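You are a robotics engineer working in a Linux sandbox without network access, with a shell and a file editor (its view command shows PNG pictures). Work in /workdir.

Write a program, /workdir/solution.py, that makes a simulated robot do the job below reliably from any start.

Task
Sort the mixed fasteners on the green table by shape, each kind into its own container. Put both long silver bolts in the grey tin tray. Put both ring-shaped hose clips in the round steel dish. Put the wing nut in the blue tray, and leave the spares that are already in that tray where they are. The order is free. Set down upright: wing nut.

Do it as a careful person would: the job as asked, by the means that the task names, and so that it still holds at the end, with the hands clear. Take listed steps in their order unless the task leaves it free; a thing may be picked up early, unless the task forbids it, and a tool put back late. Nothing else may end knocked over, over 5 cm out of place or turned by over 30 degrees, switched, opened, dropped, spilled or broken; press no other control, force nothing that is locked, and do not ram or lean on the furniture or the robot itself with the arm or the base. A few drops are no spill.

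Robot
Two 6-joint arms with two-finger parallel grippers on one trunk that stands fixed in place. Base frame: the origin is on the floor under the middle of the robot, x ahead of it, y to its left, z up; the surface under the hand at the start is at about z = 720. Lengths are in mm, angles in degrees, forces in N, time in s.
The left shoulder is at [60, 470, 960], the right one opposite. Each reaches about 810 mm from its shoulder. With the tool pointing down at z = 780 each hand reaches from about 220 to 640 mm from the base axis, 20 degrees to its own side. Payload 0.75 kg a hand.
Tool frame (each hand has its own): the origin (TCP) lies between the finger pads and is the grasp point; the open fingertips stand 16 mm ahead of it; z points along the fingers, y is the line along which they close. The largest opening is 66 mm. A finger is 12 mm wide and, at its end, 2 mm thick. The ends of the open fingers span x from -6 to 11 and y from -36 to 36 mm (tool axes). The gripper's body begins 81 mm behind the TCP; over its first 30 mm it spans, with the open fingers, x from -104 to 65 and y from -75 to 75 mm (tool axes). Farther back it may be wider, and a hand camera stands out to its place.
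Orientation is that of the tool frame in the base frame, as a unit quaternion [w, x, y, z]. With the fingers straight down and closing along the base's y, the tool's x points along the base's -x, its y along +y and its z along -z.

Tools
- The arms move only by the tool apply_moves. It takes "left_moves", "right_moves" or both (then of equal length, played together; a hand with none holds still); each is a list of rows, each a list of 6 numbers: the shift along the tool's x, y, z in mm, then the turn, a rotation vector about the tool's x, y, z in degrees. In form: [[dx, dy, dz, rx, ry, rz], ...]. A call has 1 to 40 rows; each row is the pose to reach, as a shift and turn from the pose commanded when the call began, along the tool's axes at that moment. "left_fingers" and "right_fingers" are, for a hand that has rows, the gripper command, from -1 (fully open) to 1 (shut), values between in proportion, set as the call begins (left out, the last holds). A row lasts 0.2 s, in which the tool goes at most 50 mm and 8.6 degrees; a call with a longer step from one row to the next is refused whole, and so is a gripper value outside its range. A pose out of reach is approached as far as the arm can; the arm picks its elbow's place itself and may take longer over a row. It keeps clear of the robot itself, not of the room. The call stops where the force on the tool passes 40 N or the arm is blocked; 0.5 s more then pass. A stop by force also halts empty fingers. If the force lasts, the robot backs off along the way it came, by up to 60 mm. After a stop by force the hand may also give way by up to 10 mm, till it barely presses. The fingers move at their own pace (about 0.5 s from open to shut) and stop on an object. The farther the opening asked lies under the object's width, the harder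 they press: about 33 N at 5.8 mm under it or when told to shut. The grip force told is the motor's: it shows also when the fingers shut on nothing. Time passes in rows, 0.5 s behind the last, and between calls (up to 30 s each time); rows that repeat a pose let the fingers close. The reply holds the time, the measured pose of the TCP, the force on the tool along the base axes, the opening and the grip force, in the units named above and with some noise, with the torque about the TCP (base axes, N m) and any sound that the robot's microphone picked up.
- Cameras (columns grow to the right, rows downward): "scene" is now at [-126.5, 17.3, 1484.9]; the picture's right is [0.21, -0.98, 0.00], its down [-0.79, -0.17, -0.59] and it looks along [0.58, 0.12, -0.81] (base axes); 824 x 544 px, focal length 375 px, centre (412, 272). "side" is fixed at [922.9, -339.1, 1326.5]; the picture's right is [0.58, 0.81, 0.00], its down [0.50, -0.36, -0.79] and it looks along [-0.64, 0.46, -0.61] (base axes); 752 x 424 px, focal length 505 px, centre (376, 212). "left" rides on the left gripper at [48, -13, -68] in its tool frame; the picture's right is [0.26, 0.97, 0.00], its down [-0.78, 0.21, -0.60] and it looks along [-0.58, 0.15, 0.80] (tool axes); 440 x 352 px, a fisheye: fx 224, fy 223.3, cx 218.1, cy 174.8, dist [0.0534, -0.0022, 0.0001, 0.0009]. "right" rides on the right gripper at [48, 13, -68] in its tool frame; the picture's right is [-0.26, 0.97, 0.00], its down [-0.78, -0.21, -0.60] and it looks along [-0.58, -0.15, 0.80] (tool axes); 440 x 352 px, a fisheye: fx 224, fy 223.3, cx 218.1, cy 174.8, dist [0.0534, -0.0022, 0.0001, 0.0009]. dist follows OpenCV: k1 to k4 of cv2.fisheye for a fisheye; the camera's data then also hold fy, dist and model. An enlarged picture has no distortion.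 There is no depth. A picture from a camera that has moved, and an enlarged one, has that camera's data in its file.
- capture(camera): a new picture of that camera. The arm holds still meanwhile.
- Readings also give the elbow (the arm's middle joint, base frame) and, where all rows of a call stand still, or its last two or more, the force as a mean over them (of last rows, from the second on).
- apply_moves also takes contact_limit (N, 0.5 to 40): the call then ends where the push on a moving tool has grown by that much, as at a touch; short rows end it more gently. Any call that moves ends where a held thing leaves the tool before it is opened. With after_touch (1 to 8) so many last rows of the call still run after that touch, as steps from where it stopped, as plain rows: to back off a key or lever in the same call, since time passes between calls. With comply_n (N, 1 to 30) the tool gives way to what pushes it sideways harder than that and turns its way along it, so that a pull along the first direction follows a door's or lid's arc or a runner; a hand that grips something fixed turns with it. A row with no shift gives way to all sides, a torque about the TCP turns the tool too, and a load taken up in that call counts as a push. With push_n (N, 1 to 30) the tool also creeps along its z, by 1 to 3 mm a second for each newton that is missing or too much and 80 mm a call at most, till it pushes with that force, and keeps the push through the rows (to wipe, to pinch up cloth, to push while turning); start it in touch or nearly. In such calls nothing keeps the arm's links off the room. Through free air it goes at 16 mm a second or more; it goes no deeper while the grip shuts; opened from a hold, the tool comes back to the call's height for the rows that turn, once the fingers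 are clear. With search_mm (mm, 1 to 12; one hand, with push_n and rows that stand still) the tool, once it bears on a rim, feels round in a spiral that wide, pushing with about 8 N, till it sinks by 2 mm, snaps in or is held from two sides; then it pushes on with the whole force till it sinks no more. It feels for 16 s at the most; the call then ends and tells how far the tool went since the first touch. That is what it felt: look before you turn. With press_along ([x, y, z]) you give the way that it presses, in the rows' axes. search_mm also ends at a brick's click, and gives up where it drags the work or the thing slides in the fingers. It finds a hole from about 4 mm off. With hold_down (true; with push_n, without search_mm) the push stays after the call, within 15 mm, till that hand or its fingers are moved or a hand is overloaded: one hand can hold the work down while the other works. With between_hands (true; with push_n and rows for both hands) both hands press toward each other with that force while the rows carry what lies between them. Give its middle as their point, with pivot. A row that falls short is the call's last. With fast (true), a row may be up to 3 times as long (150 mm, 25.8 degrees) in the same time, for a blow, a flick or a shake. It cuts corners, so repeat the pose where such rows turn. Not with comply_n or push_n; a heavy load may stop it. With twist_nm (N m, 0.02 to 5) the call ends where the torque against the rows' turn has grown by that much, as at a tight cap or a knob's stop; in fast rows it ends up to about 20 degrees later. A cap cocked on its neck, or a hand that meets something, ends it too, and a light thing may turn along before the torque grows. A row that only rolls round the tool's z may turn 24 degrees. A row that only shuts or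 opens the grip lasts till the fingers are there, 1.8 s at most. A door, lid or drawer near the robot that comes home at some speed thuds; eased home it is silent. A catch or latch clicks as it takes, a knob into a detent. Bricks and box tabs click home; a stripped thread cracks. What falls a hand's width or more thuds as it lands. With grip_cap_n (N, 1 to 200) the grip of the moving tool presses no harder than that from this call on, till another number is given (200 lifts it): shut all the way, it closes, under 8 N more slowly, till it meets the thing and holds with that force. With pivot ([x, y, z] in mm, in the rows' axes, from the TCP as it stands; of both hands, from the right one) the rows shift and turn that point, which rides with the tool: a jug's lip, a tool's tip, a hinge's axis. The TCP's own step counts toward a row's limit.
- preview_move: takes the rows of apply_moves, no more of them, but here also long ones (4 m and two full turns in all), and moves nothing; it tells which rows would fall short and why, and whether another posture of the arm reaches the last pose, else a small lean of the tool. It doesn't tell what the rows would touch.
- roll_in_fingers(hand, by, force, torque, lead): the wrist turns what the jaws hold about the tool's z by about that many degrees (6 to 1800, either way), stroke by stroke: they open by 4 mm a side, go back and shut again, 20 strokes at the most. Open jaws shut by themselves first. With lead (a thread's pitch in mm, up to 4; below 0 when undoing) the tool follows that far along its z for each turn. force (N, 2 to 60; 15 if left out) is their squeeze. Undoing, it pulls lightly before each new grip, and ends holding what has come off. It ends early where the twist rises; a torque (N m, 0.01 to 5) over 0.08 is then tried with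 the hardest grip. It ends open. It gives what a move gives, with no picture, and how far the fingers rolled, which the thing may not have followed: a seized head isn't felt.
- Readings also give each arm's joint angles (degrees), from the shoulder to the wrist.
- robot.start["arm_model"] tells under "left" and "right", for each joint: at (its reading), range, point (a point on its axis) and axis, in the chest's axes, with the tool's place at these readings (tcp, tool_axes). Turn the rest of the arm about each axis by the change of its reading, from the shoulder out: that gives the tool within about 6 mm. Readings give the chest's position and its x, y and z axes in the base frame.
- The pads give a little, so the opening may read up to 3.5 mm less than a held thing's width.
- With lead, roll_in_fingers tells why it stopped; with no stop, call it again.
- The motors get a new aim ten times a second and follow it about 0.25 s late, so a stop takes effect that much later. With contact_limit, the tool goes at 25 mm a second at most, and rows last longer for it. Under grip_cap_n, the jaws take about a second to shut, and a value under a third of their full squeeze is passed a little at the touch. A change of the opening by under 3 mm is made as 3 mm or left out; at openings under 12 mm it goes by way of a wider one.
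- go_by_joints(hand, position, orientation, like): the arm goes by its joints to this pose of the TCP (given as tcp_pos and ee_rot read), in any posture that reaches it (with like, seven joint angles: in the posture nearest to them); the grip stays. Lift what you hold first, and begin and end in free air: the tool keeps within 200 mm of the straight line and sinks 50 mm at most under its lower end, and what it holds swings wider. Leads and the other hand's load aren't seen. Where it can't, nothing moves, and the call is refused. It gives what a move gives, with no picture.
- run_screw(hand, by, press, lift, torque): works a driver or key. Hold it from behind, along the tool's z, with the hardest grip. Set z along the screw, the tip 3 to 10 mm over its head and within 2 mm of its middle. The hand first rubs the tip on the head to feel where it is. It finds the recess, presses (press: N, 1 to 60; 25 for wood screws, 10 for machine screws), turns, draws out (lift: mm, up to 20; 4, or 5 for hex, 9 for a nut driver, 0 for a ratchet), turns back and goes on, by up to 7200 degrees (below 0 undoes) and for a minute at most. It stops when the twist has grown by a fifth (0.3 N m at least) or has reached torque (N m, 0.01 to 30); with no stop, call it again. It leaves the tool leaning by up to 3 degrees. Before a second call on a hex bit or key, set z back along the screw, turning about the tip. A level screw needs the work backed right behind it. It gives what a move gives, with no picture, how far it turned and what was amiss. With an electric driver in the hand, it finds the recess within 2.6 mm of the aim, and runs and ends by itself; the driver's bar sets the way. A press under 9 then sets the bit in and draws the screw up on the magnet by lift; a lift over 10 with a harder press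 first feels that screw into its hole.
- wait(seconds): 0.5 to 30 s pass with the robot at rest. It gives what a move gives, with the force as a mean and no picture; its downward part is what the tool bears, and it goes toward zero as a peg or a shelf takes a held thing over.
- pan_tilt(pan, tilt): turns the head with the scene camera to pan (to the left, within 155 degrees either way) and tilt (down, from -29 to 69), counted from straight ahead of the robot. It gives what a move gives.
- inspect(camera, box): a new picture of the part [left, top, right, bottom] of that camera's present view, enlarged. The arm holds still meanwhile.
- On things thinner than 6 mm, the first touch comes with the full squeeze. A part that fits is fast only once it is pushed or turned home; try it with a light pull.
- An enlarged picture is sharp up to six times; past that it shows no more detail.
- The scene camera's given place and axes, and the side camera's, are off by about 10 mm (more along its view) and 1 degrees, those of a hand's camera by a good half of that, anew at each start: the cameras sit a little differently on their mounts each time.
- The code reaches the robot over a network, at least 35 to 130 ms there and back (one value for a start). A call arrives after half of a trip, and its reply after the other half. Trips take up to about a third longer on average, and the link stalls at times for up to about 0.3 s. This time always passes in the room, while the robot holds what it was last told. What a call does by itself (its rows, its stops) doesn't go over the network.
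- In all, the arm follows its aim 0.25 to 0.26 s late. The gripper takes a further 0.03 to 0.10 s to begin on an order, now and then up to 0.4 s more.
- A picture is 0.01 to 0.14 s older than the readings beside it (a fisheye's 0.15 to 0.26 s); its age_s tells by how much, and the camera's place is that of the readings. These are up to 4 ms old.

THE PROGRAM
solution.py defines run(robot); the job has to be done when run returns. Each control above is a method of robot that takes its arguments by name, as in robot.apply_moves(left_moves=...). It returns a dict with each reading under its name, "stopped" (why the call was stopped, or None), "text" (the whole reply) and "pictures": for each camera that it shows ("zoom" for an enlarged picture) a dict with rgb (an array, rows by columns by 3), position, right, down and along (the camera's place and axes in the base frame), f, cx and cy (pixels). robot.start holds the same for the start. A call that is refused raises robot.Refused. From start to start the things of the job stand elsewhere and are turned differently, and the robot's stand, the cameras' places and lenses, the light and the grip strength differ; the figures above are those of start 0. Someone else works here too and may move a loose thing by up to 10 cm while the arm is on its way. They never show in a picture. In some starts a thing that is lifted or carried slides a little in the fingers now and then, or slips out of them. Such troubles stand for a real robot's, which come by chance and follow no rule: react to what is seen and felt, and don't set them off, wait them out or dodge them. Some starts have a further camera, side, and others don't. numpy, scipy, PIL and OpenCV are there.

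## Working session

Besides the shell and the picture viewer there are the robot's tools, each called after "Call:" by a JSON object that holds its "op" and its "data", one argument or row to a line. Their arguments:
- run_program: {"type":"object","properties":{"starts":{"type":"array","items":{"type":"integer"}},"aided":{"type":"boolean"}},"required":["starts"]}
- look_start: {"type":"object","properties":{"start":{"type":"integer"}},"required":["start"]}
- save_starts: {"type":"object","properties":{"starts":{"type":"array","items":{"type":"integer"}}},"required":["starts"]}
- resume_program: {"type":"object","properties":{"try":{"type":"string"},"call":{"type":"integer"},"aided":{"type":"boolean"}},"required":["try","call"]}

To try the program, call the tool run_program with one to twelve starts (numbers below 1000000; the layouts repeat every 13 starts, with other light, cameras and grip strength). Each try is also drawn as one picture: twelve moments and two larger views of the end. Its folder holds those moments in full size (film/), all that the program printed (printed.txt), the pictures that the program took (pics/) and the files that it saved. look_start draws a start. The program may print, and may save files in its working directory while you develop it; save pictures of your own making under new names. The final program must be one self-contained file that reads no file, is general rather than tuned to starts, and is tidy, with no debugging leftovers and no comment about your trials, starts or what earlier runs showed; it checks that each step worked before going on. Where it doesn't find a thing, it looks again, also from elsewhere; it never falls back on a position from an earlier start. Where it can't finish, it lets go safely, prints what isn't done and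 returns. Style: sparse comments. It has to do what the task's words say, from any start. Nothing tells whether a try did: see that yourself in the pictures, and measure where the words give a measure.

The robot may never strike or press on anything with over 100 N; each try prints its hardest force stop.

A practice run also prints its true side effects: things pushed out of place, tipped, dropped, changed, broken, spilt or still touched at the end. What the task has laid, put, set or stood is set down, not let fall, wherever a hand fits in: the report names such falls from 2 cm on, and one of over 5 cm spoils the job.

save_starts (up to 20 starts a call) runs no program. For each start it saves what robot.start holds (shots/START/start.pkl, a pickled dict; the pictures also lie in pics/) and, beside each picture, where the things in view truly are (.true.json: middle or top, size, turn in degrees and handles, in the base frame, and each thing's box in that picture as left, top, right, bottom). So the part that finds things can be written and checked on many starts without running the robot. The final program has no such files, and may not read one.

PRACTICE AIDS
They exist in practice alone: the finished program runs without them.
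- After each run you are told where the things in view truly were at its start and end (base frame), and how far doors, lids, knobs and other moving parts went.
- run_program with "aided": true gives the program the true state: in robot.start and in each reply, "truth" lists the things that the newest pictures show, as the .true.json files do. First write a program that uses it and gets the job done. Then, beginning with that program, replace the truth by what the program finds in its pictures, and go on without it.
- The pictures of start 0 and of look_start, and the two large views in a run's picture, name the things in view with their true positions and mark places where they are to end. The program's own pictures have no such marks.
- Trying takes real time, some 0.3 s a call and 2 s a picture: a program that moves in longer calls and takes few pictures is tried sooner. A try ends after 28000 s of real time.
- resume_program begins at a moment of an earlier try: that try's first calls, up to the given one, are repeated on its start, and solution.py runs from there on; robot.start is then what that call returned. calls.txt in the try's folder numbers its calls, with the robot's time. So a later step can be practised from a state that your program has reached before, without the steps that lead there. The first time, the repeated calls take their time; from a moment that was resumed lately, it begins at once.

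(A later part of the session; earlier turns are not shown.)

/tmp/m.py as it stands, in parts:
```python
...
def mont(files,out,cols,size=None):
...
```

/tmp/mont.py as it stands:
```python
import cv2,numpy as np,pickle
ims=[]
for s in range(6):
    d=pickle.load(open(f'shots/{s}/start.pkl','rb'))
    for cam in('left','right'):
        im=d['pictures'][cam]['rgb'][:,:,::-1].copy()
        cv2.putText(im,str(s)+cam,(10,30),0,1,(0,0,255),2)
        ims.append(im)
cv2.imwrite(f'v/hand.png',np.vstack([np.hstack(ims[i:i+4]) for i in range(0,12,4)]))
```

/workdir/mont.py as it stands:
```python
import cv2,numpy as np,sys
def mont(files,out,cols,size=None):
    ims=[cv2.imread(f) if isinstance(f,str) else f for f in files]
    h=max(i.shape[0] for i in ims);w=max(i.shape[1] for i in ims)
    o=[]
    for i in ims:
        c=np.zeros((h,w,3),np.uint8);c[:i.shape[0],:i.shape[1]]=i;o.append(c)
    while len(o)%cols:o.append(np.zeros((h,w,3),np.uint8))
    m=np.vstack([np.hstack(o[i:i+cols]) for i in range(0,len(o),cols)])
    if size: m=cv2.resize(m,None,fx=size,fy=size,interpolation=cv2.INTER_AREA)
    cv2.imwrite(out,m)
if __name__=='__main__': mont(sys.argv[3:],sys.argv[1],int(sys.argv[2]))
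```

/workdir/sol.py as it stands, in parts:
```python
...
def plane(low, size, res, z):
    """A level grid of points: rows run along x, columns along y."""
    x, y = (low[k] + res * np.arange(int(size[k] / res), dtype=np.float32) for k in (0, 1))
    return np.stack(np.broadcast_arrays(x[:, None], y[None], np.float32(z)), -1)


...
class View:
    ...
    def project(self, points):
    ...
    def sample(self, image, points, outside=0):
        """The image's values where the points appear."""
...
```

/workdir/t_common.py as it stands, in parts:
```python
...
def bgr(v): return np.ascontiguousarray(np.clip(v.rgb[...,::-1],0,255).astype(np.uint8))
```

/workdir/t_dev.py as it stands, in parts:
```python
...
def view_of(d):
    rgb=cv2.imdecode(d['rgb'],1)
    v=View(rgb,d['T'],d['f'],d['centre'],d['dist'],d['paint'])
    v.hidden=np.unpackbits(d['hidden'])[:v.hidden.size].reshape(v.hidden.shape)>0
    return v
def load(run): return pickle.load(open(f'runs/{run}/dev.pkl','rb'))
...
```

```bash
cd /workdir && cat src/d_arm.py src/e_plan.py
```

```text
# ---------------------------------------------------------------- arms
# A station is (x, y, z, az, tilt, side): where the point GRIP is, and how the tool is turned.

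UPPER_ARM, FOREARM, HAND = 305.9, 300.0, 200.0
ELBOW_OFFSET = 11.3
GRIP = np.array([3.0, 0.0, 11.0])
FULL_OPENING = 66.0
# how far each joint rests from its command after it has fallen (first row) or risen
USUAL_LAG = np.array([[0.13, 2.5, 0.75, 0.12, 0.2, 0.15], [-0.13, 0.33, -0.05, -0.12, -0.27, -0.15]])
JOINT_SLACK = np.array([0.1, 0.15, 0.2, 0.4, 0.3, 0.5])


def tool_pose(station):
    """Fingers down and closing across the heading az; tilt swings them ahead, side to the left."""
    az, tilt, side = np.moveaxis(station[..., 3:], -1, 0)
    R = turn(2, az) @ turn(0, side) @ turn(1, 180 - tilt)
    return pose(R, station[..., :3] - R @ GRIP)


def raised(station, height):
    return station + np.r_[0, 0, height, 0, 0, 0]


def level(station, z):
    return np.r_[station[:2], z, station[3:]]


def between(stations, pace=35):
    path = []
    for a, b in zip(stations, stations[1:]):
        steps = max(np.linalg.norm((b - a)[:3]) / pace, np.linalg.norm((b - a)[3:]) / 7)
        path += list(np.linspace(a, b, int(steps) + 2)[1:])


def arm_angles(shoulder, T):
    """Swing, lean, bend and the three wrist angles for tool poses; NaN out of reach."""
    x, y, z = np.moveaxis(T[..., :3, 3] - HAND * T[..., :3, 2] - shoulder, -1, 0)
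    cosine = (x * x + y * y + z * z - UPPER_ARM ** 2 - FOREARM ** 2) / (2 * UPPER_ARM * FOREARM)
    bend = np.arccos(np.where(np.abs(cosine) < 1, cosine, np.nan))
    lean = np.arctan2(np.hypot(x, y), z) - np.arctan2(FOREARM * np.sin(bend), UPPER_ARM + FOREARM * np.cos(bend))
    swing, lean, bend = np.degrees([np.arctan2(y, x), lean, bend])
    W = turn(1, -lean - bend) @ turn(2, -swing) @ T[..., :3, :3]
    wrist = np.degrees([np.arctan2(W[..., 1, 2], W[..., 0, 2]), np.arccos(np.clip(W[..., 2, 2], -1, 1)),
                        np.arctan2(W[..., 2, 1], -W[..., 2, 0])])
    return np.stack([swing, lean, bend, *wrist], -1)


def arm_pose(shoulder, q):
    upper = turn(2, q[0]) @ turn(1, q[1])
    fore = upper @ turn(1, q[2])
    R = fore @ turn(2, q[3]) @ turn(1, q[4]) @ turn(2, q[5])
    return pose(R, shoulder + UPPER_ARM * upper[:, 2] + FOREARM * fore[:, 2] + HAND * R[:, 2])


def finger_points(opening, side, depths=(16, 8, 0, -9, -19, -31, -45, -62)):
    """Points on one finger's hull in the tool frame."""
    points = []
    for z in depths:
        half, thickness = 5.5 + 0.24 * (16 - z), min(2 + 0.4 * (16 - z), 24)
        points += [(GRIP[0] + u * half, side * (opening / 2 + v * thickness), z) for u in (-1, 1) for v in (0, 1)]
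    return np.array(points)


def gripper_points(opening, sign):
    rail = lattice([-30, 30], np.linspace(-75, 75, 9), [-81])
    camera = np.vstack([lattice([42, 60], [-24 * sign, -3 * sign], [-66]), lattice([65], [-26 * sign, 0], [-81])])
    back = lattice([-104, -80, -55], [-24, 0, 24], [-92])
    return np.vstack([finger_points(opening, 1), finger_points(opening, -1), rail, camera, back])


def finger_outline(opening, sign):
    """Points on the fingers' edges as the hand camera sees them, and the edges' directions."""
    points, directions = [], []
    for side, lower_x in ((sign, -7.3), (-sign, -4.2)):
        corners = np.array([(13.3, 12.2, -10), (8.1, 1.1, 16), (8.1, 0, 16), (-1.8, 0, 16), (lower_x, 0, -10)])
        corners = (corners + (0, opening / 2, 0)) * (1, side, 1)
        for a, b in corners[[(0, 1), (2, 3), (3, 4)], :]:
            points.append(a + (b - a) * np.linspace(0.12, 0.88, 12)[:, None])
            directions.append(np.tile((a - b) * side, (12, 1)))
    return np.vstack(points), np.vstack(directions)


def measure_mount(view, given, sign):
    """The hand camera's pose in the tool frame, from where it sees the open fingers; or None."""
    points, directions = finger_outline(FULL_OPENING, sign)
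    view = View(view.rgb, given, view.f, view.centre + 0.5, view.dist, view.paint)
    light, change = np.minimum(view.light, 0.7), np.zeros(6)

    def outward(T):
        normals = np.cross(directions, points - T[:3, 3])
        return normals / np.linalg.norm(normals, axis=1, keepdims=True)

    for span in (12, 8, 4, 2, 1.2):
        steps = np.arange(-span, span + 0.01, 0.1)
        line = points[:, None] + outward(view.T)[:, None] * steps[:, None]
        profile = view.sample(light, line, np.nan)
        rise = np.nan_to_num(profile[:, 8:] - profile[:, :-8])
        rays = (line[np.arange(len(line)), rise.argmax(1) + 4] - view.eye) @ view.T[:3, :3]

        def misfit(change):
            T = nudged(given, change)
            gaps = (rays @ T[:3, :3].T * outward(T)).sum(1)
            return np.r_[np.where(rise.max(1) > 0.06, gaps, span), change * [0.05, 0.05, 0.03, 2, 2, 2]]

        fit = least_squares(misfit, change, loss="cauchy", f_scale=span / 5)
        change, view.T = fit.x, nudged(given, fit.x)
    return view.T if np.mean(np.abs(fit.fun[:-6]) < 0.45) > 0.75 else None


class Arm:
    """One arm and its camera. `fix` leads from the pose that is read to the true pose in the map."""

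    def __init__(self, robot, side):
        self.robot, self.side = robot, side
        self.sign = 1 if side == "left" else -1
        self.shoulder = np.add(robot.start["chest position"], (60, 470 * self.sign, -TABLE_Z))
        self.home = np.array([300, 430 * self.sign, 290, -10 * self.sign, 0, 0.0])
        self.fix = np.zeros(6)
        self.rising = np.ones(6, int)
        self.note(robot.start)
        self.lens = View.of({"pictures": {side: robot.start["pictures"][side]}})
        self.given_mount = self.mount = np.linalg.inv(self.read) @ self.lens.T
        self.paint = None
        self.command = self.station = self.grip = None

    def note(self, reply):
        w, x, y, z = reply[f"{self.side}_ee_rot"]
        self.read = pose(Rotation.from_quat([x, y, z, w]).as_matrix(), reply[f"{self.side}_tcp_pos"] - TABLE_Z * UP)
        self.opening = reply[f"{self.side}_width"]

    @property
    def T(self):
        return nudged(self.read, self.fix)

    @property
    def grip_point(self):
        return carry(self.T, GRIP[None])[0]

    def to_read(self, stations):
        return nudged(tool_pose(stations), -self.fix)

    def angles(self, stations):
        return arm_angles(self.shoulder, self.to_read(stations))

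    def radial(self, points):
        """The heading from the shoulder to the points."""
        d = points[..., :2] - self.shoulder[:2]
        return np.degrees(np.arctan2(d[..., 1], d[..., 0]))

    def jump(self, station):
        """Go by the joints; afterwards the commanded pose is known exactly."""
        T, q = self.to_read(station), self.angles(station)
        self.rising = (q > arm_angles(self.shoulder, self.read)).astype(int)
        x, y, z, w = Rotation.from_matrix(T[:3, :3]).as_quat()
        like = [-self.sign * q[0], q[1] - ELBOW_OFFSET, 0, q[2] + ELBOW_OFFSET, -self.sign * q[3], q[4], -self.sign * q[5]]
        try:
            reply = self.robot.go_by_joints(hand=self.side, position=(T[:3, 3] + TABLE_Z * UP).tolist(),
                                            orientation=[w, x, y, z], like=[float(a) for a in like])
        except self.robot.Refused:
            raise Trouble(f"the {self.side} arm cannot go there")
        self.note(reply)
        self.command, self.station = T, station
        self.check(reply)

    def check(self, reply):
        if reply["stopped"] or "as far as the arm can" in reply["text"]:
            self.command = None
            raise Trouble(f"the {self.side} arm did not get there: {(reply['stopped'] or 'out of reach').split(';')[0]}")

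    def send(self, rows, opening=None):
        order = {f"{self.side}_moves": np.asarray(rows, float).tolist()}
        if opening is not None:
            order[f"{self.side}_fingers"] = float(np.clip(1 - 2 * opening / FULL_OPENING, -1, 1))
        reply = self.robot.apply_moves(**order)
        self.note(reply)
        return reply

    def follow(self, commands, opening=None):
        rows, back = [np.zeros(6)], np.linalg.inv(self.command)
        for command in commands:
            row = difference(back @ command, np.eye(4))
            steps = max(np.linalg.norm((row - rows[-1])[:3]) / 48, np.linalg.norm((row - rows[-1])[3:]) / 8.3)
            rows += list(np.linspace(rows[-1], row, int(steps) + 2)[1:])
        self.command = commands[-1]
        self.check(self.send(rows[1:] + rows[-1:], opening))

    def go(self, *stations, pace=35, opening=None):
        """Straight lines through the stations, each joint's command leading it by its friction."""
        path = between([np.r_[self.grip_point, self.station[3:]], *stations], pace)
        wanted = self.angles(path)
        if np.isnan(wanted).any():
            raise Trouble("the way is out of reach")
        for first in range(0, len(path), 18):
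            q, commands = arm_angles(self.shoulder, self.read), []
            extra = np.clip(q - arm_angles(self.shoulder, self.command) - USUAL_LAG[self.rising, range(6)], -0.4, 0.4)
            for want in wanted[first:first + 18]:
                moving = np.abs(want - q) > JOINT_SLACK
                rising = np.where(moving, want > q, self.rising)
                extra = np.where(rising == self.rising, np.nan_to_num(extra), 0)
                self.rising, q = rising, np.where(moving, want, q)
                commands.append(arm_pose(self.shoulder, want - USUAL_LAG[rising, range(6)] - extra))
            self.follow(commands, opening)
            self.station = path[first:first + 18][-1]

    def touch_down(self, most):
        """Sink step by step till the hand is held up, then ease off. Tells whether it was."""
        least = np.inf
        for _ in range(int(most / 3)):
            self.follow([nudged(self.command, np.r_[-3 * UP, 0, 0, 0])])
            above = self.read[2, 3] - self.command[2, 3]
            least = min(least, above)
            if above > least + 3.5:
                self.follow([nudged(self.command, np.r_[(above - least - 1) * UP, 0, 0, 0])])
                break
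        self.station = np.r_[self.grip_point, self.station[3:]]
        return above > least + 3.5

    def fingers(self, opening):
        self.follow([self.command] * 2, opening)

    def holds(self):
        return self.grip is not None and abs(self.opening - self.grip.width) < 1.5 + 0.06 * self.grip.width

    def let_go(self):
        grip, self.grip = self.grip, None
        self.fingers(max(grip.release, min(self.opening + 10, FULL_OPENING)))

    def regain(self, height):
        """After a stop: straight up to that height, and make the commanded pose known again."""
        rise = max(height - self.grip_point[2], 10) + 20
        self.send(np.linspace(0, 1, int(rise / 15) + 2)[1:, None] * np.r_[rise * self.T[2, :3], 0, 0, 0])
        az, side, pitch = Rotation.from_matrix(self.T[:3, :3] @ turn(1, 180)).as_euler("ZXY", degrees=True)
        radial = self.radial(self.grip_point)
        self.jump(np.r_[self.grip_point, radial + wrap(az - radial), -pitch, side])

    def picture(self, target=None, half=120):
        """A hand picture, enlarged round the target if there is one."""
        if target is None:
            reply = self.robot.capture(camera=self.side)
        else:
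            self.lens.T = self.T @ self.mount
            middle = np.clip(self.lens.project(target), half, np.subtract(self.lens.rgb.shape[1::-1], half))
            reply = self.robot.inspect(camera=self.side, box=[int(v) for v in (*(middle - half), *(middle + half))])
        view = View.of(reply, self.paint)
        self.read = view.read = view.T @ np.linalg.inv(self.given_mount)
        view.T = self.T @ self.mount
        view.hide(carry(self.T, finger_points(self.opening, side)) for side in (1, -1))
        return view

    def settle(self, view):
        """Take the view's measured pose as the truth."""
        self.fix = difference(view.T @ np.linalg.inv(self.mount), view.read)

# ---------------------------------------------------------------- planning

CELL, LEVEL = 2.0, 4.0
CLUTTER_HEIGHT, SPARES_HEIGHT = 52, 24
DISH_FLOOR_RADIUS = 62
HOVER_Z = 62.0
HIGH_Z = 130.0
SLAB_X, SLAB_Z = 182.0, (58.0, 114.0)  # the robot's own front, which overhangs the table
TILTS = (0, 10, 18, 24, 29, 34, 39, -10, -20)
YAWS = np.arange(0, 360, 10.0)
RELAY_COST = 45.0


def hull_of_container(container):
    rim = carry(container.T, rim_outline(container.kind)[0])
    return np.vstack([rim, rim * (1, 1, 0)])


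def carved(view, solid, grid, limit):
    """The greatest height that something can have over each grid point, given its outline."""
    heights, standing = np.zeros(grid.shape[:2], np.float32), True
    solid = cv2.morphologyEx(solid.astype(np.uint8), cv2.MORPH_OPEN, disc(2)).astype(np.float32)
    for z in np.arange(0, limit, LEVEL):
        standing = standing & (view.sample(solid, grid + np.float32(z * UP)) > 0.5)
        heights += LEVEL * standing
    return heights


class Room:
    """The free room over the table, without the part that is about to be moved."""

    def __init__(self, top, containers, parts):
        grid = plane(MAP_LOW, MAP_SIZE, CELL, 0)
        known = np.zeros_like(top.hidden)
        for part in parts:
            known |= top.cover(hull_of(part, 3))
        solid = ~top.table & ~known
        for container in containers.values():
            solid &= ~top.cover(hull_of_container(container), 5)
        robot = np.cumsum(top.table, 0) < 10
        self.heights = carved(top, solid & ~robot, grid, CLUTTER_HEIGHT)
        self.flat = np.zeros_like(self.heights, bool)
        for container in containers.values():
            depth, rim = depth_inside(container, grid), CONTAINERS[container.kind][2]
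            if container.kind == "steel dish":
                inside = np.clip(1 - depth / (75 - DISH_FLOOR_RADIUS), 0, 1) * rim
            else:
                inside = np.where(depth < 3, rim, 0)
            if container.kind == "blue tray":
                red = top.washers & ~known
                spares = (np.abs(top.blue - 0.34) > 0.15) & ~red & ~known
                inside = np.maximum(inside, carved(top, spares, grid + FLOOR_Z[container.kind] * UP, SPARES_HEIGHT))
                self.flat = (top.sample(red, grid + FLOOR_Z[container.kind] * UP) > 0.5) & (depth > 0)
            self.heights = np.where(depth > -1.5, inside, self.heights).astype(np.float32)
        self.off_flat = cv2.distanceTransform(np.uint8(~self.flat), cv2.DIST_L2, 5) * CELL
        self.grid, self.field = grid, None

    def with_parts(self, parts):
        """A copy that holds these parts as well, ready for clearance()."""
        room = copy(self)
        room.heights = self.heights.copy()
        for part in parts:
            local = part.local(self.grid)
            for x, y, radius, height in SHAPES[part.kind].discs:
                under = np.hypot(local[..., 0] - x, local[..., 1] - y) < radius
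                room.heights[under] = np.maximum(room.heights[under], part.at[2] + height)
        tops = np.arange(LEVEL, CLUTTER_HEIGHT + 1, LEVEL)
        aside = [cv2.distanceTransform(np.uint8(room.heights <= top - LEVEL + 0.1), cv2.DIST_L2, 5) for top in tops]
        room.field = np.dstack([np.min([np.hypot(np.minimum(d, 50) * CELL, np.float32(max(z - top, 0)))
                                        for d, top in zip(aside, tops)], 0) for z in np.arange(0, 90, LEVEL)])
        return room

    def carrying_height(self, start, end):
        """The height at which what the hand holds passes over everything on the way."""
        near = cv2.dilate(self.heights, disc(46 / CELL))
        return max(near[self.cells(np.linspace(start[:3], end[:3], 60))[:2]].max() + 12, 30)

    def cells(self, points):
        index = np.rint((points - np.r_[MAP_LOW, 0]) / (CELL, CELL, LEVEL)).astype(int)
        return tuple(np.moveaxis(np.clip(index, 0, np.subtract(self.field.shape, 1)), -1, 0))

    def clearance(self, points):
        return self.field[self.cells(points)]


@dataclass
class Grip:
    """A way to hold a part, in the part's frame."""
    az: float
    width: float
    opening: float
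    release: float
    shift: float = 0.0  # along the part's x
    askew: tuple = (0,)  # errors of heading that the closing fingers put right
    sides: tuple = (0,)
    cost: float = 0.0

    def station(self, at, yaw, tilt, side=0.0):
        """The station at which the fingertips hold the part just above its ground."""
        tips = np.vstack([finger_points(self.width, s, [16]) for s in (1, -1)])
        height = 1.8 - carry(tool_pose(np.r_[0, 0, 0, 0, tilt, side]), tips)[:, 2].min()
        az = np.asarray(yaw + self.az, float)
        return np.concatenate([at + heading(yaw) * self.shift + height * UP,
                               np.stack([az, az * 0 + tilt, az * 0 + side], -1)], -1)


SIDES = (0, 12, -12, 22, -22, 30, -30)
GRIPS = {
    "bolt": [Grip(az, 8.5, 27, 20, askew=(0, 12, -12), sides=SIDES) for az in (0, 180)],
    "hose clip": [Grip(az + off, 40, 62, 52, cost=abs(off) / 8) for az in (0, 180) for off in (0, 15, -15, 30, -30)]
    + [Grip(az, 47, 66, 59, shift=3.5, cost=8) for az in (90, 270)],
    "wing nut": [Grip(az, 11.6, 31, 21, askew=(0, 12, -12, 24, -24), sides=SIDES[:5]) for az in (0, 180)],
}


def penalty(margin, scale):
    """Rises as a margin shrinks; endless where there is none."""
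    return np.where(margin > 0, 40 * np.exp(-np.maximum(margin, 0) / scale), np.inf)


def posture_cost(arm, stations):
    _, lean, bend, wrist_roll, wrist_bend, tool_roll = np.moveaxis(arm.angles(stations), -1, 0)
    return (penalty(79.5 - lean, 1.5) + penalty(bend - 10, 4) + penalty(wrist_bend - 11, 4)
            + penalty(110 - np.abs(wrist_roll), 15) + penalty(150 - np.abs(tool_roll), 20) + np.nan_to_num(np.abs(tool_roll)) / 20)


def slab_cost(arm, stations, opening):
    points = carry(arm.to_read(stations), gripper_points(opening, arm.sign))
    gap = np.maximum(points[..., 0] - SLAB_X, np.maximum(SLAB_Z[0] - points[..., 2], points[..., 2] - SLAB_Z[1]))
    return penalty(gap.min(-1), 3)


def station_cost(arm, room, stations, opening):
    """What speaks against having the gripper at each of the stations (n, 6) and above them."""
    stations[:, 3] = arm.radial(stations) + wrap(stations[:, 3] - arm.radial(stations))
    cost = posture_cost(arm, stations)
    near = np.isfinite(cost) & (stations[:, 0] < 360)
    cost[near] += np.max([slab_cost(arm, raised(stations[near], z), opening) for z in (0, 20, 40, 60)], 0)
    body = gripper_points(opening, arm.sign)
    spare = np.where(body[:, 2] < -60, 4, 0)
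    for chunk in np.array_split(np.flatnonzero(np.isfinite(cost)), len(cost) // 4000 + 1):
        points = carry(tool_pose(stations[chunk]), body)
        cost[chunk] += penalty((room.clearance(points) - spare).min(1) - 1.5, 3.5)
    return cost + 0.2 * np.abs(stations[:, 4]) + 0.7 * np.abs(stations[:, 5])


def lying_cost(room, kind, places, yaws):
    """What speaks against laying a part at each of the places (n, 3), with the yaws (n)."""
    discs = SHAPES[kind].discs
    centres = carry(pose(turn(2, yaws), places), discs[:, :3] * (1, 1, 0) + 4 * UP)
    cost = penalty((room.clearance(centres) - discs[:, 2]).min(1) - 1.5, 4)
    if kind == "wing nut":
        cost += np.minimum(penalty(room.off_flat[room.cells(places)[:2]] - 7.5, 2.5), 90)
    return cost


@dataclass
class Plan:
    cost: float
    arm: Arm
    grip: Grip
    pick: np.ndarray
    put: np.ndarray
    spot: Thing  # where the part will lie
    lift: float


class Planner:
    """Chooses the arm, the grip and the place for one part."""

    def __init__(self, arms, room, part, home, leave_room, failures):
        self.arms, self.room, self.part, self.home = arms, room, part, home
        self.leave_room, self.failures = leave_room, failures

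    def cost(self, arm, stations, opening):
        cost = station_cost(arm, self.room, stations, opening)
        for failed_arm, station in self.failures:
            apart = np.linalg.norm((stations - station) / (14, 14, 14, 30, 12, 12), axis=1)
            cost += 15 * np.exp(-apart ** 2) * (arm is failed_arm)
        return cost

    def picks(self, arm, tilt):
        """The best station for each grip that works, as (cost, grip, station)."""
        part, found = self.part, []
        for grip in GRIPS[part.kind]:
            ways = lattice(grip.askew, grip.sides)
            stations = np.array([grip.station(part.at, part.yaw, tilt, side) + (0, 0, 0, askew, 0, 0)
                                 for askew, side in ways])
            cost = self.cost(arm, stations, grip.opening) + 0.35 * np.abs(ways[:, 0]) + grip.cost
            found.append((cost.min(), grip, stations[cost.argmin()]))
        return sorted((f for f in found if np.isfinite(f[0])), key=lambda f: f[0])

    def puts(self, arm, grip, tilt, places, opening):
        """Costs and stations for laying the part at the places, and its yaws, one column a heading."""
        at, yaw = np.repeat(places, len(YAWS), 0), np.tile(YAWS, len(places))
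        stations = grip.station(at, yaw, tilt)
        cost = lying_cost(self.room, self.part.kind, at, yaw)
        free = np.isfinite(cost)
        tried = stations[free]
        cost[free] += self.cost(arm, tried, opening)
        stations[free] = tried
        return cost.reshape(len(places), -1), stations.reshape(len(places), -1, 6)

    @cached_property
    def home_places(self):
        places = carry(self.home.T, lattice(*[np.arange(-78, 79, 3.0)] * 2, [FLOOR_Z[self.home.kind]]))
        return places[(depth_inside(self.home, places) > 12) & (self.room.clearance(places) > 8)]

    @cached_property
    def table_places(self):
        places = lattice(np.arange(290, 520, 20.0), np.arange(-200, 260, 20.0), [0])
        return places[self.room.clearance(places) > 40]

    def best(self, arm, pick, tilt, places, extra):
        cost, grip, station = pick
        costs, stations = self.puts(arm, grip, tilt, places, grip.release)
        costs = costs + extra + np.abs(stations[..., 3] - station[3]) / 40
        for index in np.argsort(costs, None)[:30]:
            i, j = np.unravel_index(index, costs.shape)
            put, lift = stations[i, j], self.room.carrying_height(station, stations[i, j])
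            if np.isfinite(costs[i, j]) and passable(arm, station, put, station[2] + lift):
                return [Plan(cost + costs[i, j], arm, grip, station, put, Thing(self.part.kind, places[i], YAWS[j]), lift)]
        return []

    def crowding(self, places):
        """What it costs that the part reaches into the half which is kept for its fellow."""
        discs = SHAPES[self.part.kind].discs
        centres = self.home.local(carry(pose(turn(2, YAWS), places[:, None]), discs[:, :3] * (1, 1, 0)))
        if self.home.kind == "steel dish":
            gap = (np.linalg.norm(centres[..., :2], axis=-1) - discs[:, 2]).min(-1)
        else:
            gap = (centres[..., 0] * np.sign(centres[..., 0].mean(-1, keepdims=True)) - discs[:, 2]).min(-1)
        return 1.2 * np.maximum(5 - gap, 0)

    def direct(self, places):
        plans = []
        extra = self.crowding(places) if self.leave_room else np.zeros(1)
        for tilt in TILTS:
            for arm in self.arms:
                for pick in self.picks(arm, tilt)[:2]:
                    if len(places) and not any(plan.cost < pick[0] + extra.min() + 0.2 * abs(tilt) for plan in plans):
                        plans += self.best(arm, pick, tilt, places, extra)
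        return plans

    def relayed(self):
        """Plans that lay the part on the table where it can be taken well for its container."""
        grip, places = GRIPS[self.part.kind][0], self.table_places
        if not len(places) or not len(self.home_places):
            return []
        onward = np.full((len(places), 36), np.inf)
        for tilt in TILTS[:7]:
            for arm in self.arms:
                last = self.puts(arm, grip, tilt, self.home_places, grip.release)[0].min()
                if last < onward.min():
                    onward = np.minimum(onward, last + self.puts(arm, grip, tilt, places, grip.opening)[0])
        onward = np.minimum(onward, np.roll(onward, 18, 1)) + RELAY_COST
        onward += np.linalg.norm(places - self.part.at, axis=1)[:, None] / 50
        firsts = [(pick, arm, tilt) for tilt in TILTS for arm in self.arms for pick in self.picks(arm, tilt)[:1]]
        firsts.sort(key=lambda first: first[0][0])
        return [plan for pick, arm, tilt in firsts[:5] for plan in self.best(arm, pick, tilt, places, onward)]

    def plans(self):
        plans = self.direct(self.home_places)
        if min((plan.cost for plan in plans), default=np.inf) > RELAY_COST + 20:
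            plans += self.relayed()
        return sorted(plans, key=lambda plan: plan.cost)


def passable(arm, pick, put, z):
    """Whether the arm gets down to the pick, across and up from the put, clear of its limits."""
    path = between([level(pick, HIGH_Z), level(pick, z), level(put, z), level(put, HIGH_Z)])
    return bool(np.isfinite(posture_cost(arm, path) + slab_cost(arm, path, 40)).all())


def viewpoint(arms, target):
    """An arm and a station from which its camera looks down on the target; or None twice."""
    options = []
    for arm in arms:
        az, tilt = lattice(arm.radial(target) + np.arange(-60, 61, 20), [0, 15, 30]).T
        at = target - heading(az) * (10 + 3.2 * tilt)[:, None] + HIGH_Z * UP
        stations = np.c_[at, az, tilt, 0 * tilt]
        cost = posture_cost(arm, stations) + slab_cost(arm, stations, FULL_OPENING) + 0.2 * tilt
        options.append((cost.min(), arm, stations[cost.argmin()]))
    cost, arm, station = min(options, key=lambda option: option[0])
    return (arm, station) if np.isfinite(cost) else (None, None)
```

```bash
cd /workdir && cat src/f_job.py src/z_dev.py t_dev.py t_common.py
```

```text
# ---------------------------------------------------------------- the job

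FIELD_LOW, FIELD_SIZE = (170, -400), (520, 820)
SURE_SCORE = {"bolt": 0.8, "hose clip": 0.6, "wing nut": 0.72}
NEAR_SCORE = {"bolt": 0.72, "hose clip": 0.55, "wing nut": 0.64}
MOST_ROUNDS = 30


class Job:
    def __init__(self, robot):
        self.robot = robot
        self.arms = [Arm(robot, side) for side in ("left", "right")]
        self.map = TableMap()
        self.head_fix, self.boxes, self.top = np.eye(4), None, None
        self.containers = {}
        self.loose, self.hints = [], []
        self.laid = []  # each in its container's frame
        self.spotted = []  # seen by a hand camera only
        self.missed, self.failures = [], []

    # ---- seeing

    def head_picture(self, box):
        view = View.of(self.robot.inspect(camera="scene", box=box), self.top and self.top.paint)
        view.T = self.head_fix @ view.T
        return view

    def head_box(self, middle, half):
        uv = self.wide.project(middle + lattice([-half, half], [-half, half], [0.0]))
        uv = np.clip(uv, 0, self.wide.rgb.shape[1::-1])
        return [int(v) for v in (*uv.min(0), *uv.max(0))]

    def overview(self):
        for arm in self.arms:
            self.retire(arm)
        if self.boxes is None:
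            self.robot.pan_tilt(pan=0, tilt=54)
            self.wide = View.of(self.robot.capture(camera="scene"))
            self.boxes = [self.head_box(middle, 158) for middle in lattice([340, 620], [-300, 0, 300], [0])]
        return stitch([self.head_picture(box) for box in self.boxes])

    def sight_table(self, arm):
        """Calibrate a hand camera on its fingers and the map. Returns its view and the matches."""
        for x, y, z, az in ((340, 130, 170, -40), (330, 60, 150, -50), (370, 200, 190, -60), (320, 150, 120, -20)):
            arm.jump(np.array([x, y * arm.sign, z, az * arm.sign, 0, 0.0]))
            arm.fingers(FULL_OPENING)
            view = arm.picture()
            mount = measure_mount(view, arm.given_mount, arm.sign)
            match = None if mount is None else self.map.locate(view, 70)
            if match:
                arm.mount, arm.paint = mount, view.paint
                self.retire(arm)
                return view, match
        raise Trouble(f"the {arm.side} hand's camera does not recognise the table")

    def calibrate(self):
        top = self.overview()
        given = top.T
        self.map.draw(top)
        sights = [self.sight_table(arm) for arm in self.arms]
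        top.T = nudged(top.T, np.r_[0, 0, 0, head_tilt(top, [(view.T, *match) for view, match in sights]), 0])
        fits = [find_container(top, kind, scaled=True) for kind in CONTAINERS]
        top.T[2, 3] /= np.median([scale for container, scale in fits if container] or [1.0])
        self.head_fix = top.T @ np.linalg.inv(given)
        self.map.draw(top)
        for arm, (view, _) in zip(self.arms, sights):
            self.map.locate(view, 45)
            arm.settle(view)

    def look(self, arm, target, doubt):
        """A close picture of the target; the hand's true pose is measured on the way."""
        view = arm.picture(target)
        if self.map.locate(view, doubt):
            arm.settle(view)
        elif doubt > 12 and target is not None:
            view.T = self.look(arm, None, doubt).T
        return view

    def placed(self):
        homes = [self.containers.get(HOME[part.kind]) for part in self.laid]
        return [replace(part, at=carry(home.T, part.at[None])[0], yaw=part.yaw + home.yaw)
                for part, home in zip(self.laid, homes) if home]

    def lacking(self, kind):
        return COUNT[kind] - sum(part.kind == kind for part in self.laid + self.loose)

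    def on_table(self, part):
        return all(depth_inside(container, part.at) < 0 for container in self.containers.values())

    def survey(self):
        self.top = top = self.overview()
        self.map.draw(top)
        found = [find_container(top, kind)[0] for kind in CONTAINERS]
        self.containers = {container.kind: container for container in found if container}
        self.loose, self.hints = [], []
        for kind in COUNT:
            parts = [part for part in find_parts(top, kind, FIELD_LOW, FIELD_SIZE) if self.on_table(part)
                     and sum(np.linalg.norm(part.at - other.at) < 8 for other in self.missed) < 2]
            sure = [part for part in parts if part.score > SURE_SCORE[kind]]
            self.loose += distinct(sure + [part for part in self.spotted if part.kind == kind])[:COUNT[kind]]
            self.hints += [part for part in parts if -0.25 < part.score - SURE_SCORE[kind] <= 0][:3]

    def search(self):
        """Look with the hands for the parts that the head camera does not show clearly."""
        targets = [part.at for part in self.hints if self.lacking(part.kind) > 0]
        targets += list(lattice([225, 365, 505, 620], [-60, 70, -190, 200, -320, 330], [0.0]))
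        for target in targets:
            kinds = [kind for kind in COUNT if self.lacking(kind) > 0]
            if not kinds:
                break
            arm, station = viewpoint(self.arms, target)
            if arm is None:
                continue
            for other in self.arms:
                if other is not arm:
                    self.retire(other)
            arm.jump(station)
            arm.fingers(FULL_OPENING)
            view = self.look(arm, target, 30)
            for kind in kinds:
                for part in find_parts(view, kind, target[:2] - 85, (170, 170), most=3):
                    if part.score > NEAR_SCORE[kind] and self.on_table(part) and all(
                            np.linalg.norm(part.at - other.at) > 18 for other in self.loose):
                        self.spotted.append(part)
                        self.loose.append(part)

    def check_container(self, arm, container):
        """Make sure, with the hand's camera and the head's, that no table shows where it stood."""
        inside = carry(container.T, lattice(*[np.arange(-84, 85, 4.0)] * 2, [CONTAINERS[container.kind][2]]))
        for view, margin in ((self.look(arm, None, 24), 12), (self.head_picture(self.head_box(container.at, 130)), 6)):
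            if vacated(view, inside[depth_inside(container, inside) > margin]) > 0.04:
                raise Trouble(f"the {container.kind} has been moved")

    # ---- moving

    def retire(self, arm):
        """Park the hand beside the table, empty."""
        if arm.station is not None and arm.command is None:
            arm.regain(0)
        if arm.grip and arm.holds():
            arm.touch_down(90)
            arm.let_go()
        arm.grip = None
        if arm.station is not None and arm.station[2] < HIGH_Z - 1:
            arm.go(level(arm.station, HIGH_Z))
        if arm.station is not arm.home:
            arm.jump(arm.home)

    def find_again(self, arm, part):
        view = self.look(arm, part.at, 24)
        found = find_parts(view, part.kind, part.at[:2] - 45, (90, 90), part.at[2], most=2)
        if not found or found[0].score < NEAR_SCORE[part.kind]:
            self.missed.append(part)
            raise Trouble(f"the {part.kind} is not where it was")
        yaw = part.yaw + wrap(found[0].yaw - part.yaw, SHAPES[part.kind].period)
        if np.linalg.norm(found[0].at - part.at) > 8 or abs(yaw - part.yaw) > 20:
            raise Trouble(f"the {part.kind} has been moved")
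        return replace(found[0], yaw=yaw)

    def take(self, part, plan):
        """Grip the part. Returns the station at which it was gripped."""
        arm, grip = plan.arm, plan.grip
        for other in self.arms:
            if other is not arm:
                self.retire(other)
        arm.jump(level(plan.pick, HIGH_Z))
        arm.go(level(plan.pick, part.at[2] + HOVER_Z), opening=grip.opening)
        seen = self.find_again(arm, part)
        station = plan.pick + np.r_[seen.at - part.at, seen.yaw - part.yaw, 0, 0]
        arm.go(raised(station, 45), raised(station, 20), pace=12)
        riding = (grip.opening - grip.width) / 2 * np.sin(np.radians(abs(station[5])))
        for _ in range(8):
            closer = refine_part(self.look(arm, seen.at, 8), seen)
            if closer.score < NEAR_SCORE[part.kind] - 0.15:
                raise Trouble(f"the {part.kind} is not between the fingers")
            station[:3] += closer.at - seen.at
            seen = replace(seen, at=closer.at)
            ahead, aside, above = (arm.grip_point - station[:3]) @ turn(2, station[3])
            centred = abs(ahead) < 3 and abs(aside) < 3.5
            if centred and above < 1.6 + riding:
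                break
            if not centred and above < 6:
                arm.go(raised(station, 20), pace=10)
            for height in (13, 6, 0):
                if arm.grip_point[2] - station[2] > height + 1:
                    arm.go(raised(station, height), pace=4)
        else:
            raise Trouble(f"the hand does not settle over the {part.kind}")
        arm.grip = grip
        arm.fingers(0)
        if not arm.holds():
            arm.let_go()
            raise Trouble(f"the fingers did not get the {part.kind}")
        return level(station, arm.grip_point[2])

    def lay(self, arm, station, leeway):
        """Lower what the hand holds till it stands, within the leeway of the station, and let go."""
        arm.go(raised(station, 17), pace=8)
        self.look(arm, station[:3] * (1, 1, 0), 8)
        arm.go(raised(station, 11), pace=4)
        arm.go(raised(station, 6), pace=4)
        if not arm.touch_down(24) or arm.grip_point[2] > station[2] + leeway:
            raise Trouble("the place is not free")
        arm.let_go()
        arm.go(raised(arm.station, 24), pace=6)
        arm.go(level(station, HOVER_Z + 8), opening=min(arm.opening + 20, FULL_OPENING))

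    def transfer(self, part, plan):
        arm, home = plan.arm, self.containers[HOME[part.kind]]
        self.spotted = [other for other in self.spotted if other is not part]
        self.failures.append((arm, plan.pick))
        gripped = self.take(part, plan)
        put = raised(plan.put, gripped[2] - plan.pick[2] if gripped[5] == 0 else 0)
        z = gripped[2] - part.at[2] + plan.lift
        arm.go(level(gripped, z), pace=10)
        self.failures[-1] = arm, plan.put
        try:
            arm.go(level(put, z), pace=22)
            if plan.spot.at[2] > 0:
                self.check_container(arm, home)
            if not arm.holds():
                raise Trouble(f"the {part.kind} has slipped out")
            self.lay(arm, put, 5 if part.kind == "wing nut" else 18)
        except Trouble:
            if arm.holds():
                if arm.command is None:
                    arm.regain(0)
                arm.go(level(arm.station, z), pace=12)
                arm.go(level(gripped, z), pace=22)
                self.lay(arm, gripped, np.inf)
            raise
        self.failures.pop()
        self.look(arm, plan.spot.at, 8)
        if plan.spot.at[2] > 0:
            self.laid.append(replace(plan.spot, at=home.local(plan.spot.at), yaw=plan.spot.yaw - home.yaw))

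    def choose(self):
        placed = self.placed()
        empty = Room(self.top, self.containers, self.loose + placed)
        options = []
        for part in self.loose:
            if HOME[part.kind] in self.containers:
                room = empty.with_parts([other for other in self.loose + placed if other is not part])
                first = COUNT[part.kind] - sum(other.kind == part.kind for other in placed) > 1
                planner = Planner(self.arms, room, part, self.containers[HOME[part.kind]], first, self.failures)
                options += [(plan.cost, part, plan) for plan in planner.plans()[:1]]
        return min(options, key=lambda option: option[0])[1:] if options else (None, None)

    def work(self):
        self.calibrate()
        for _ in range(MOST_ROUNDS):
            try:
                self.survey()
                self.search()
                part, plan = self.choose()
                if part is None:
                    break
                self.transfer(part, plan)
            except Trouble as trouble:
                print(f"{trouble}; looking again")
        for arm in self.arms:
            self.retire(arm)


def vacated(view, points):
    return float(view.sample(view.table, points).mean())


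def run(robot):
    Job(robot).work()

# ================= DEV ONLY
import pickle, time, traceback
np.set_printoptions(precision=1, suppress=True, linewidth=200)
LOG = []
OUT = []
def say(*a):
    OUT.append(' '.join(str(x) for x in a).replace('array',''))
def vd(v): return dict(rgb=cv2.imencode('.png', np.clip(v.rgb,0,255).round().astype(np.uint8))[1], T=v.T.copy(), f=v.f, centre=v.centre+.5, dist=v.dist, paint=v.paint, hidden=np.packbits(v.hidden))
class Spy:
    def __init__(s, r): s.r=r; s.start=r.start; s.Refused=r.Refused; s.n=0; s.truth=None; s.clock=0
    def __getattr__(s, name):
        f=getattr(s.r,name)
        def call(**kw):
            r=f(**kw); s.n+=1
            if 'truth' in r and r['pictures']: s.truth=r['truth']
            s.clock=r.get('clock',s.clock)
            if 'left_wrist_force' in r: s.force={k:r[k+'_wrist_force'] for k in ('left','right')}
            odd=[l for l in r['text'].split('\n') if not l.startswith(('clock','left','right','chest','head','stops so far','stopped in')) ] if not r['pictures'] else []
            if odd or r.get('stopped'): say('  !',s.n,name,(r.get('stopped') or '')[:70],odd)
            return r
        return call
def wrapm(cls,name,post):
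    orig=getattr(cls,name)
    def f(self,*a,**k):
        r=orig(self,*a,**k); post(self,r,*a,**k); return r
    setattr(cls,name,f)
_look=Job.look
def look(self,arm,target,doubt):
    fix=arm.fix.copy(); rd=arm.read.copy(); v=_look(self,arm,target,doubt)
    st=arm.station; e=(arm.grip_point-st[:3])@turn(2,st[3])
    say('   look',self.robot.n,'z%.0f'%st[2],'err',e,'dfix',arm.fix-fix if (arm.fix!=fix).any() else 'NOREG','w%.1f'%arm.opening)
    LOG.append(('look',arm.side,vd(v),arm.T,arm.opening,target,self.robot.truth)); return v
Job.look=look
wrapm(Job,'survey',lambda s,r:(say('survey',s.robot.n,'t%.0f'%s.robot.clock,[(p.kind[:4],p.at[:2].round(),round(p.score,2)) for p in s.loose]),LOG.append(('top',vd(s.top),{k:c and vars(c) for k,c in s.containers.items()},[vars(p) for p in s.loose],[vars(p) for p in s.laid]))))
wrapm(Job,'choose',lambda s,r:r[0] and say(' plan',r[0].kind,r[1].arm.side,'%.0f'%r[1].cost,r[1].pick.round(),r[1].put.round()))
wrapm(Job,'calibrate',lambda s,r:say('cal',[(a.fix,difference(a.mount,a.given_mount)[:3]) for a in s.arms]))
wrapm(Arm,'fingers',lambda s,r,o:say('   fingers',o,'->%.1f'%s.opening))
wrapm(Arm,'touch_down',lambda s,r,m:say('   touch',r,'z%.1f'%s.grip_point[2]))
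_follow=Arm.follow
def follow(self,commands,opening=None):
    q0=arm_angles(self.shoulder,self.read); c0=arm_angles(self.shoulder,self.command); z0=self.read[2,3]
    _follow(self,commands,opening)
    LOG.append(('move',self.side,q0,c0,arm_angles(self.shoulder,np.array(commands)),arm_angles(self.shoulder,self.read),z0,self.read[2,3],commands[-1][2,3],self.robot.force[self.side],self.opening))
Arm.follow=follow
_vac=vacated
def vacated(view,points):
    r=_vac(view,points); say('   vacated %.3f'%r); LOG.append(('vac',vd(view),points)); return r
wrapm(Job,'search',lambda s,r:s.spotted and say(' spotted',[(p.kind[:4],p.at[:2].round(),round(p.score,2)) for p in s.spotted]))
_run=run
def run(robot):
    t0=time.time()
    global print
    import builtins
    print=lambda *a:(say('>>',*a),builtins.print(' '.join(map(str,a)).replace('; looking again','')[-60:]))
    try: _run(Spy(robot))
    except Exception: say(traceback.format_exc()); builtins.print('CRASH',traceback.format_exc()[-100:])
    say('real %.0f'%(time.time()-t0))
    open('dev.txt','w').write('\n'.join(OUT)+'\n'); pickle.dump(LOG,open('dev.pkl','wb'))
from t_common import *
def view_of(d):
    rgb=cv2.imdecode(d['rgb'],1)
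    v=View(rgb,d['T'],d['f'],d['centre'],d['dist'],d['paint'])
    v.hidden=np.unpackbits(d['hidden'])[:v.hidden.size].reshape(v.hidden.shape)>0
    return v
def load(run): return pickle.load(open(f'runs/{run}/dev.pkl','rb'))
def dots(im,v,pts,c=(0,0,255),r=2):
    for p in v.project(np.asarray(pts,float)): cv2.circle(im,(int(np.clip(p[0],-99,9999)),int(np.clip(p[1],-99,9999))),r,c,-1)
import sys,glob,pickle,time
from sol import *
from mont import mont
np.set_printoptions(precision=1,suppress=True,linewidth=200)
NAMES={'tin scrap tray':'tin tray','steel parts dish':'steel dish','blue spares tray':'blue tray'}
def logs(): return sorted(glob.glob('runs/003*/log.pkl')+glob.glob('runs/006*/log.pkl'),key=lambda f:int(f.split('start')[1].split('/')[0])%13)
def tiles_of(log): return [View.of(r) for k,a,r in log if k=='pic' and a[2]=='tile']
def truth_of(log): return [(NAMES.get(t['name'],t['name']),np.array(t['centre']),t.get('yaw')) for t in log[0][2]['truth']]
CAL=pickle.load(open('cal.pkl','rb')) if glob.glob('cal.pkl') else {}
def top_of(f,log):
    top=stitch(tiles_of(log)); tilt,sc=CAL[f]
    top.T=nudged(top.T,np.r_[0,0,0,tilt,0]); top.T[2,3]/=sc
    return top
def truth_map(top,log):
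    """truth moved into the map frame by a rigid fit on the containers"""
    tr=truth_of(log); d={n:c for n,c,y in tr}
    B=np.array([find_container(top,k)[0].at[:2] for k in CONTAINERS]); A=np.array([d[k][:2] for k in CONTAINERS])
    a=(A-A.mean(0))@[1,1j]; b=(B-B.mean(0))@[1,1j]; th=np.angle((b*a.conj()).sum())
    out=[]
    for n,c,y in tr:
        p=((c[:2]-A.mean(0))@[1,1j])*np.exp(1j*th); p=np.array([p.real,p.imag])+B.mean(0)
        y=(y or 0)+np.degrees(th)
        if n=='hose clip': y-=90; p=p-3.5*heading(y)[:2]
        out.append(Thing(n,np.r_[p,0],wrap(y)))
    return out
def bgr(v): return np.ascontiguousarray(np.clip(v.rgb[...,::-1],0,255).astype(np.uint8))
```

```bash
cd /workdir && cat src/y_exp2.py src/y_exp1.py && ls runs/ runs/015_start33 && cat runs/015_start33/dev.txt | cut -c1-400; cat mont.py
```

```text
def work(self):
    self.calibrate()
    for k in range(3):
      try:
        self.survey()
        self.loose=[p for p in self.loose if p.kind=='wing nut']
        part,plan=self.choose(); arm=plan.arm
        g=self.take(part,plan); break
      except Trouble: pass
    arm.go(level(g,40))
    S=np.array([np.r_[g[:2],30,g[3]+d,t,sd] for sd in (50,-50,42,-42,34,-34) for t in (g[4],0) for d in (0,30,-30,60,-60)])
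    c=posture_cost(arm,S)+slab_cost(arm,S,30)-abs(S[:,5])*3
    spot=S[c.argmin()]; say('spot',spot,c.min())
    arm.go(np.r_[g[:2],40,spot[3:5],0]); arm.go(level(spot,40),spot); arm.let_go(); arm.go(raised(spot,60))
    self.survey()
    self.head_picture(self.head_box(spot[:3]*(1,1,0),60))
    nut=[t for t in self.robot.truth if t['name']=='wing nut']; say('nut',nut)
    at=np.r_[nut[0]['centre'][:2],0]
    for az,tilt in ((-70,0),(0,0),(70,0),(20,40),(0,-25)):
        st=np.r_[at[:2],62,arm.radial(at)+az,tilt,0]
        if not np.isfinite(posture_cost(arm,st[None])+slab_cost(arm,st[None],60))[0]: continue
        arm.jump(level(st,130)); arm.go(st,opening=58); self.look(arm,at,24)
        arm.go(level(st,36)); self.look(arm,at,8); arm.go(level(st,130))
Job.work=work

import pickle
np.set_printoptions(precision=1, suppress=True, linewidth=200)
def run(robot):
    out=[]
    def say(*a): out.append(' '.join(str(x) for x in a))
    arms=[Arm(robot,s) for s in ('left','right')]
    for a in arms: a.jump(a.home)
    def rep(a,r,tag,cmd):
        a.note(r); q=arm_angles(a.shoulder,a.read); qc=arm_angles(a.shoulder,cmd)
        say('%-10s'%tag,'cz%6.1f'%cmd[2,3],'d',a.read[:3,3]-cmd[:3,3],'dq',np.array2string(q-qc,precision=2),'F',np.array(r[a.side+'_wrist_force']),(r['stopped'] or '')[:40],'t%.1f'%r['clock'])
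    for a,st in ((arms[0],[380,140,130,-45,0,0]),(arms[1],[400,0,130,50,10,0])):
        st=np.array(st,float)
        def down(d,pace,tag,**kw):
            n=int(np.ceil(abs(d)/pace)); v=a.command[2,:3]*-d
            rows=[np.r_[v*(k+1)/n,0,0,0].tolist() for k in range(n)]
            r=robot.apply_moves(**{a.side+'_moves':rows+rows[-1:]},**kw)
            a.command=nudged(a.command,np.r_[0,0,-d,0,0,0]); rep(a,r,tag,a.command); return r
        def wait(s): rep(a,robot.wait(seconds=s),'wait',a.command)
        a.jump(st); a.fingers(27); wait(0.5)
        down(50,35,'50@35'); wait(1); wait(3)
        down(20,14,'20@14'); wait(1)
        down(14,7,'14@7'); down(10,2.5,'10@2.5'); wait(2)
        for k in range(14):
            r=down(3,3,'3')
            if r['stopped'] or a.read[2,3]-a.command[2,3]>6: break
        a.regain(60); a.jump(st); down(70,14,'70@14'); down(15,5,'15@5')
        r=down(50,5,'climit6',contact_limit=6); say(r['text'][-300:].replace('\n',' | '))
        wait(1)
        a.regain(60); a.jump(st); down(70,14,'70@14'); down(15,5,'15@5')
        r=robot.apply_moves(**{a.side+'_moves':[[0]*6]*15},push_n=2,press_along=(-a.command[2,:3]).tolist()); rep(a,r,'push2',a.command); say(r['text'][-300:].replace('\n',' | '))
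        wait(1)
        r=robot.apply_moves(**{a.side+'_moves':[[0]*6]*3,a.side+'_fingers':1}); rep(a,r,'shut',a.command)
        a.regain(100); a.jump(a.home)
    open('dev.txt','w').write('\n'.join(out)+'\n')
runs/:
002_start0
003_start1
003_start3
003_start5
004_start7
005_start7
006_start13
006_start15
006_start17
006_start19
006_start20
006_start21
006_start22
006_start23
006_start24
006_start25
007_start0
008_start0
008_start26
009_start0
009_start1
010_start2
010_start3
010_start4
010_start5
010_start6
010_start7
012_start4
013_start27
014_start28
014_start31
014_start35
015_start33

runs/015_start33:
calls.txt
dev.pkl
dev.txt
film
film.png
pics
printed.txt
solution.py
   fingers 66.0 ->66.0
   fingers 66.0 ->66.0
cal [(([-7. , 13.8,  0.5,  1.4, -1.2,  1.5]), ([-5. ,  5.6,  4. ])), (([-5.8,  8.8,  1.1, -1.3,  0.6, -0.2]), ([-0.2,  0.8,  5.2]))]
survey 24 t21 [('bolt', ([286., -31.]), 0.97), ('bolt', ([ 250., -112.]), 0.96), ('hose', ([381., 124.]), np.float32(0.71)), ('hose', ([263.,  82.]), 0.68), ('wing', ([387., 187.]), 0.86)]
 plan wing nut left 33 [387. 187.  10. -55.  24. -12.] [599. 118.  11. -30.  24.   0.]
   look 27 z62 err [ 2.5 -6.4  1.3] dfix [-7.3 -2.7 -2.4 -0.6  2.  -1.4] w31.0
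   look 29 z30 err [-0.7 -1.4 -0.5] dfix [ 0.1 -0.8 -0.1 -0.3  0.  -0. ] w31.0
   look 33 z10 err [ 1.9 -0.   1.2] dfix [-0.4 -0.2  0.2 -0.1  0.  -0. ] w30.8
   fingers 0 ->11.6
spot [385.  189.5  30.  -54.4   0.  -50. ] -146.83669600772757
   fingers 21.6 ->21.6
survey 47 t54 [('bolt', ([286., -31.]), 0.97), ('bolt', ([ 250., -112.]), 0.97), ('hose', ([381., 124.]), np.float32(0.69)), ('hose', ([263.,  82.]), 0.69)]
nut [{'name': 'wing nut', 'centre': [368.0, 165.0, 725.0], 'size': [38.0, 12.0, 19.0], 'yaw': 131.0, 'tilt': 114, 'foot_top_z': [716.0, 735.0]}]
   look 51 z62 err [-7.1  2.4 -0.3] dfix [ 6.2  3.3  2.3  1.2 -1.5  1.1] w57.6
   look 53 z36 err [-0.5  0.1 -0.7] dfix [-0.3 -0.1 -0.3  0.   0.1 -0.1] w57.6
   look 57 z62 err [-2.2 -0.4 -1.3] dfix [-0.2 -0.4  0.3 -0.2 -0.3  0.1] w57.6
   look 59 z36 err [-2.7 -0.6 -0.8] dfix [-0.1  0.2 -0.5 -0.   0.1 -0.1] w57.6
   look 63 z62 err [ 0.7 -0.6  2.2] dfix [ 0.4 -0.7 -0.1  0.2 -0.3  0.1] w57.6
   look 65 z36 err [-0.6  0.7 -0.2] dfix [-0.4 -0.2  0.1 -0.1  0.  -0.1] w57.6
   look 69 z62 err [1.  1.6 1.2] dfix [ 2.   1.6  1.3  0.6 -0.7  0.5] w57.6
   look 71 z36 err [-0.6 -0.1  0.8] dfix [-0.1  0.1 -0.   0.   0.  -0.1] w57.6
real 99
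import cv2,numpy as np,sys
def mont(files,out,cols,size=None):
    ims=[cv2.imread(f) if isinstance(f,str) else f for f in files]
    h=max(i.shape[0] for i in ims);w=max(i.shape[1] for i in ims)
    o=[]
    for i in ims:
        c=np.zeros((h,w,3),np.uint8);c[:i.shape[0],:i.shape[1]]=i;o.append(c)
    while len(o)%cols:o.append(np.zeros((h,w,3),np.uint8))
    m=np.vstack([np.hstack(o[i:i+cols]) for i in range(0,len(o),cols)])
    if size: m=cv2.resize(m,None,fx=size,fy=size,interpolation=cv2.INTER_AREA)
    cv2.imwrite(out,m)
if __name__=='__main__': mont(sys.argv[3:],sys.argv[1],int(sys.argv[2]))
```

```bash
cd /workdir && cat > /tmp/n1.py <<'E'
import sys; sys.path.insert(0,'/workdir')
from t_dev import *
L=load('015_start33')
looks=[e for e in L if e[0]=='look'][3:]
tops=[e for e in L if e[0]=='top']
ims=[]
c=np.array([375,175,0.])
top=view_of(tops[-1][1])
g=plane(c[:2]-45,(90,90),0.3,5)
ims.append(np.clip(top.sample(top.rgb,g),0,255).astype(np.uint8)[::-1,::-1,::-1])
for e in looks:
    v=view_of(e[2]); uv=v.project(c[None]+[0,0,5])[0]
    im=bgr(v); print(im.shape,uv,v.eye)
    ims.append(cv2.resize(im,(300,300),interpolation=cv2.INTER_AREA))
mont(ims,'v/nut1.png',3)
E
python3 /tmp/n1.py
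```

```text
(440, 440, 3) [219.1 213.6] [380.7 207.8 138.3]
(440, 440, 3) [241.1 214.9] [378.4 204.3 111. ]
(440, 440, 3) [256.1 230.6] [332.4 188.7 136.1]
(440, 440, 3) [262.4 256.6] [333.5 188.8 111.3]
(440, 440, 3) [235.2 244.9] [336.  140.7 139.5]
(440, 440, 3) [238.3 276.2] [334.4 141.9 111.4]
(440, 440, 3) [252.  251.6] [360.7 161.7 148.2]
(440, 440, 3) [265.7 253.5] [359.7 162.5 122. ]
```

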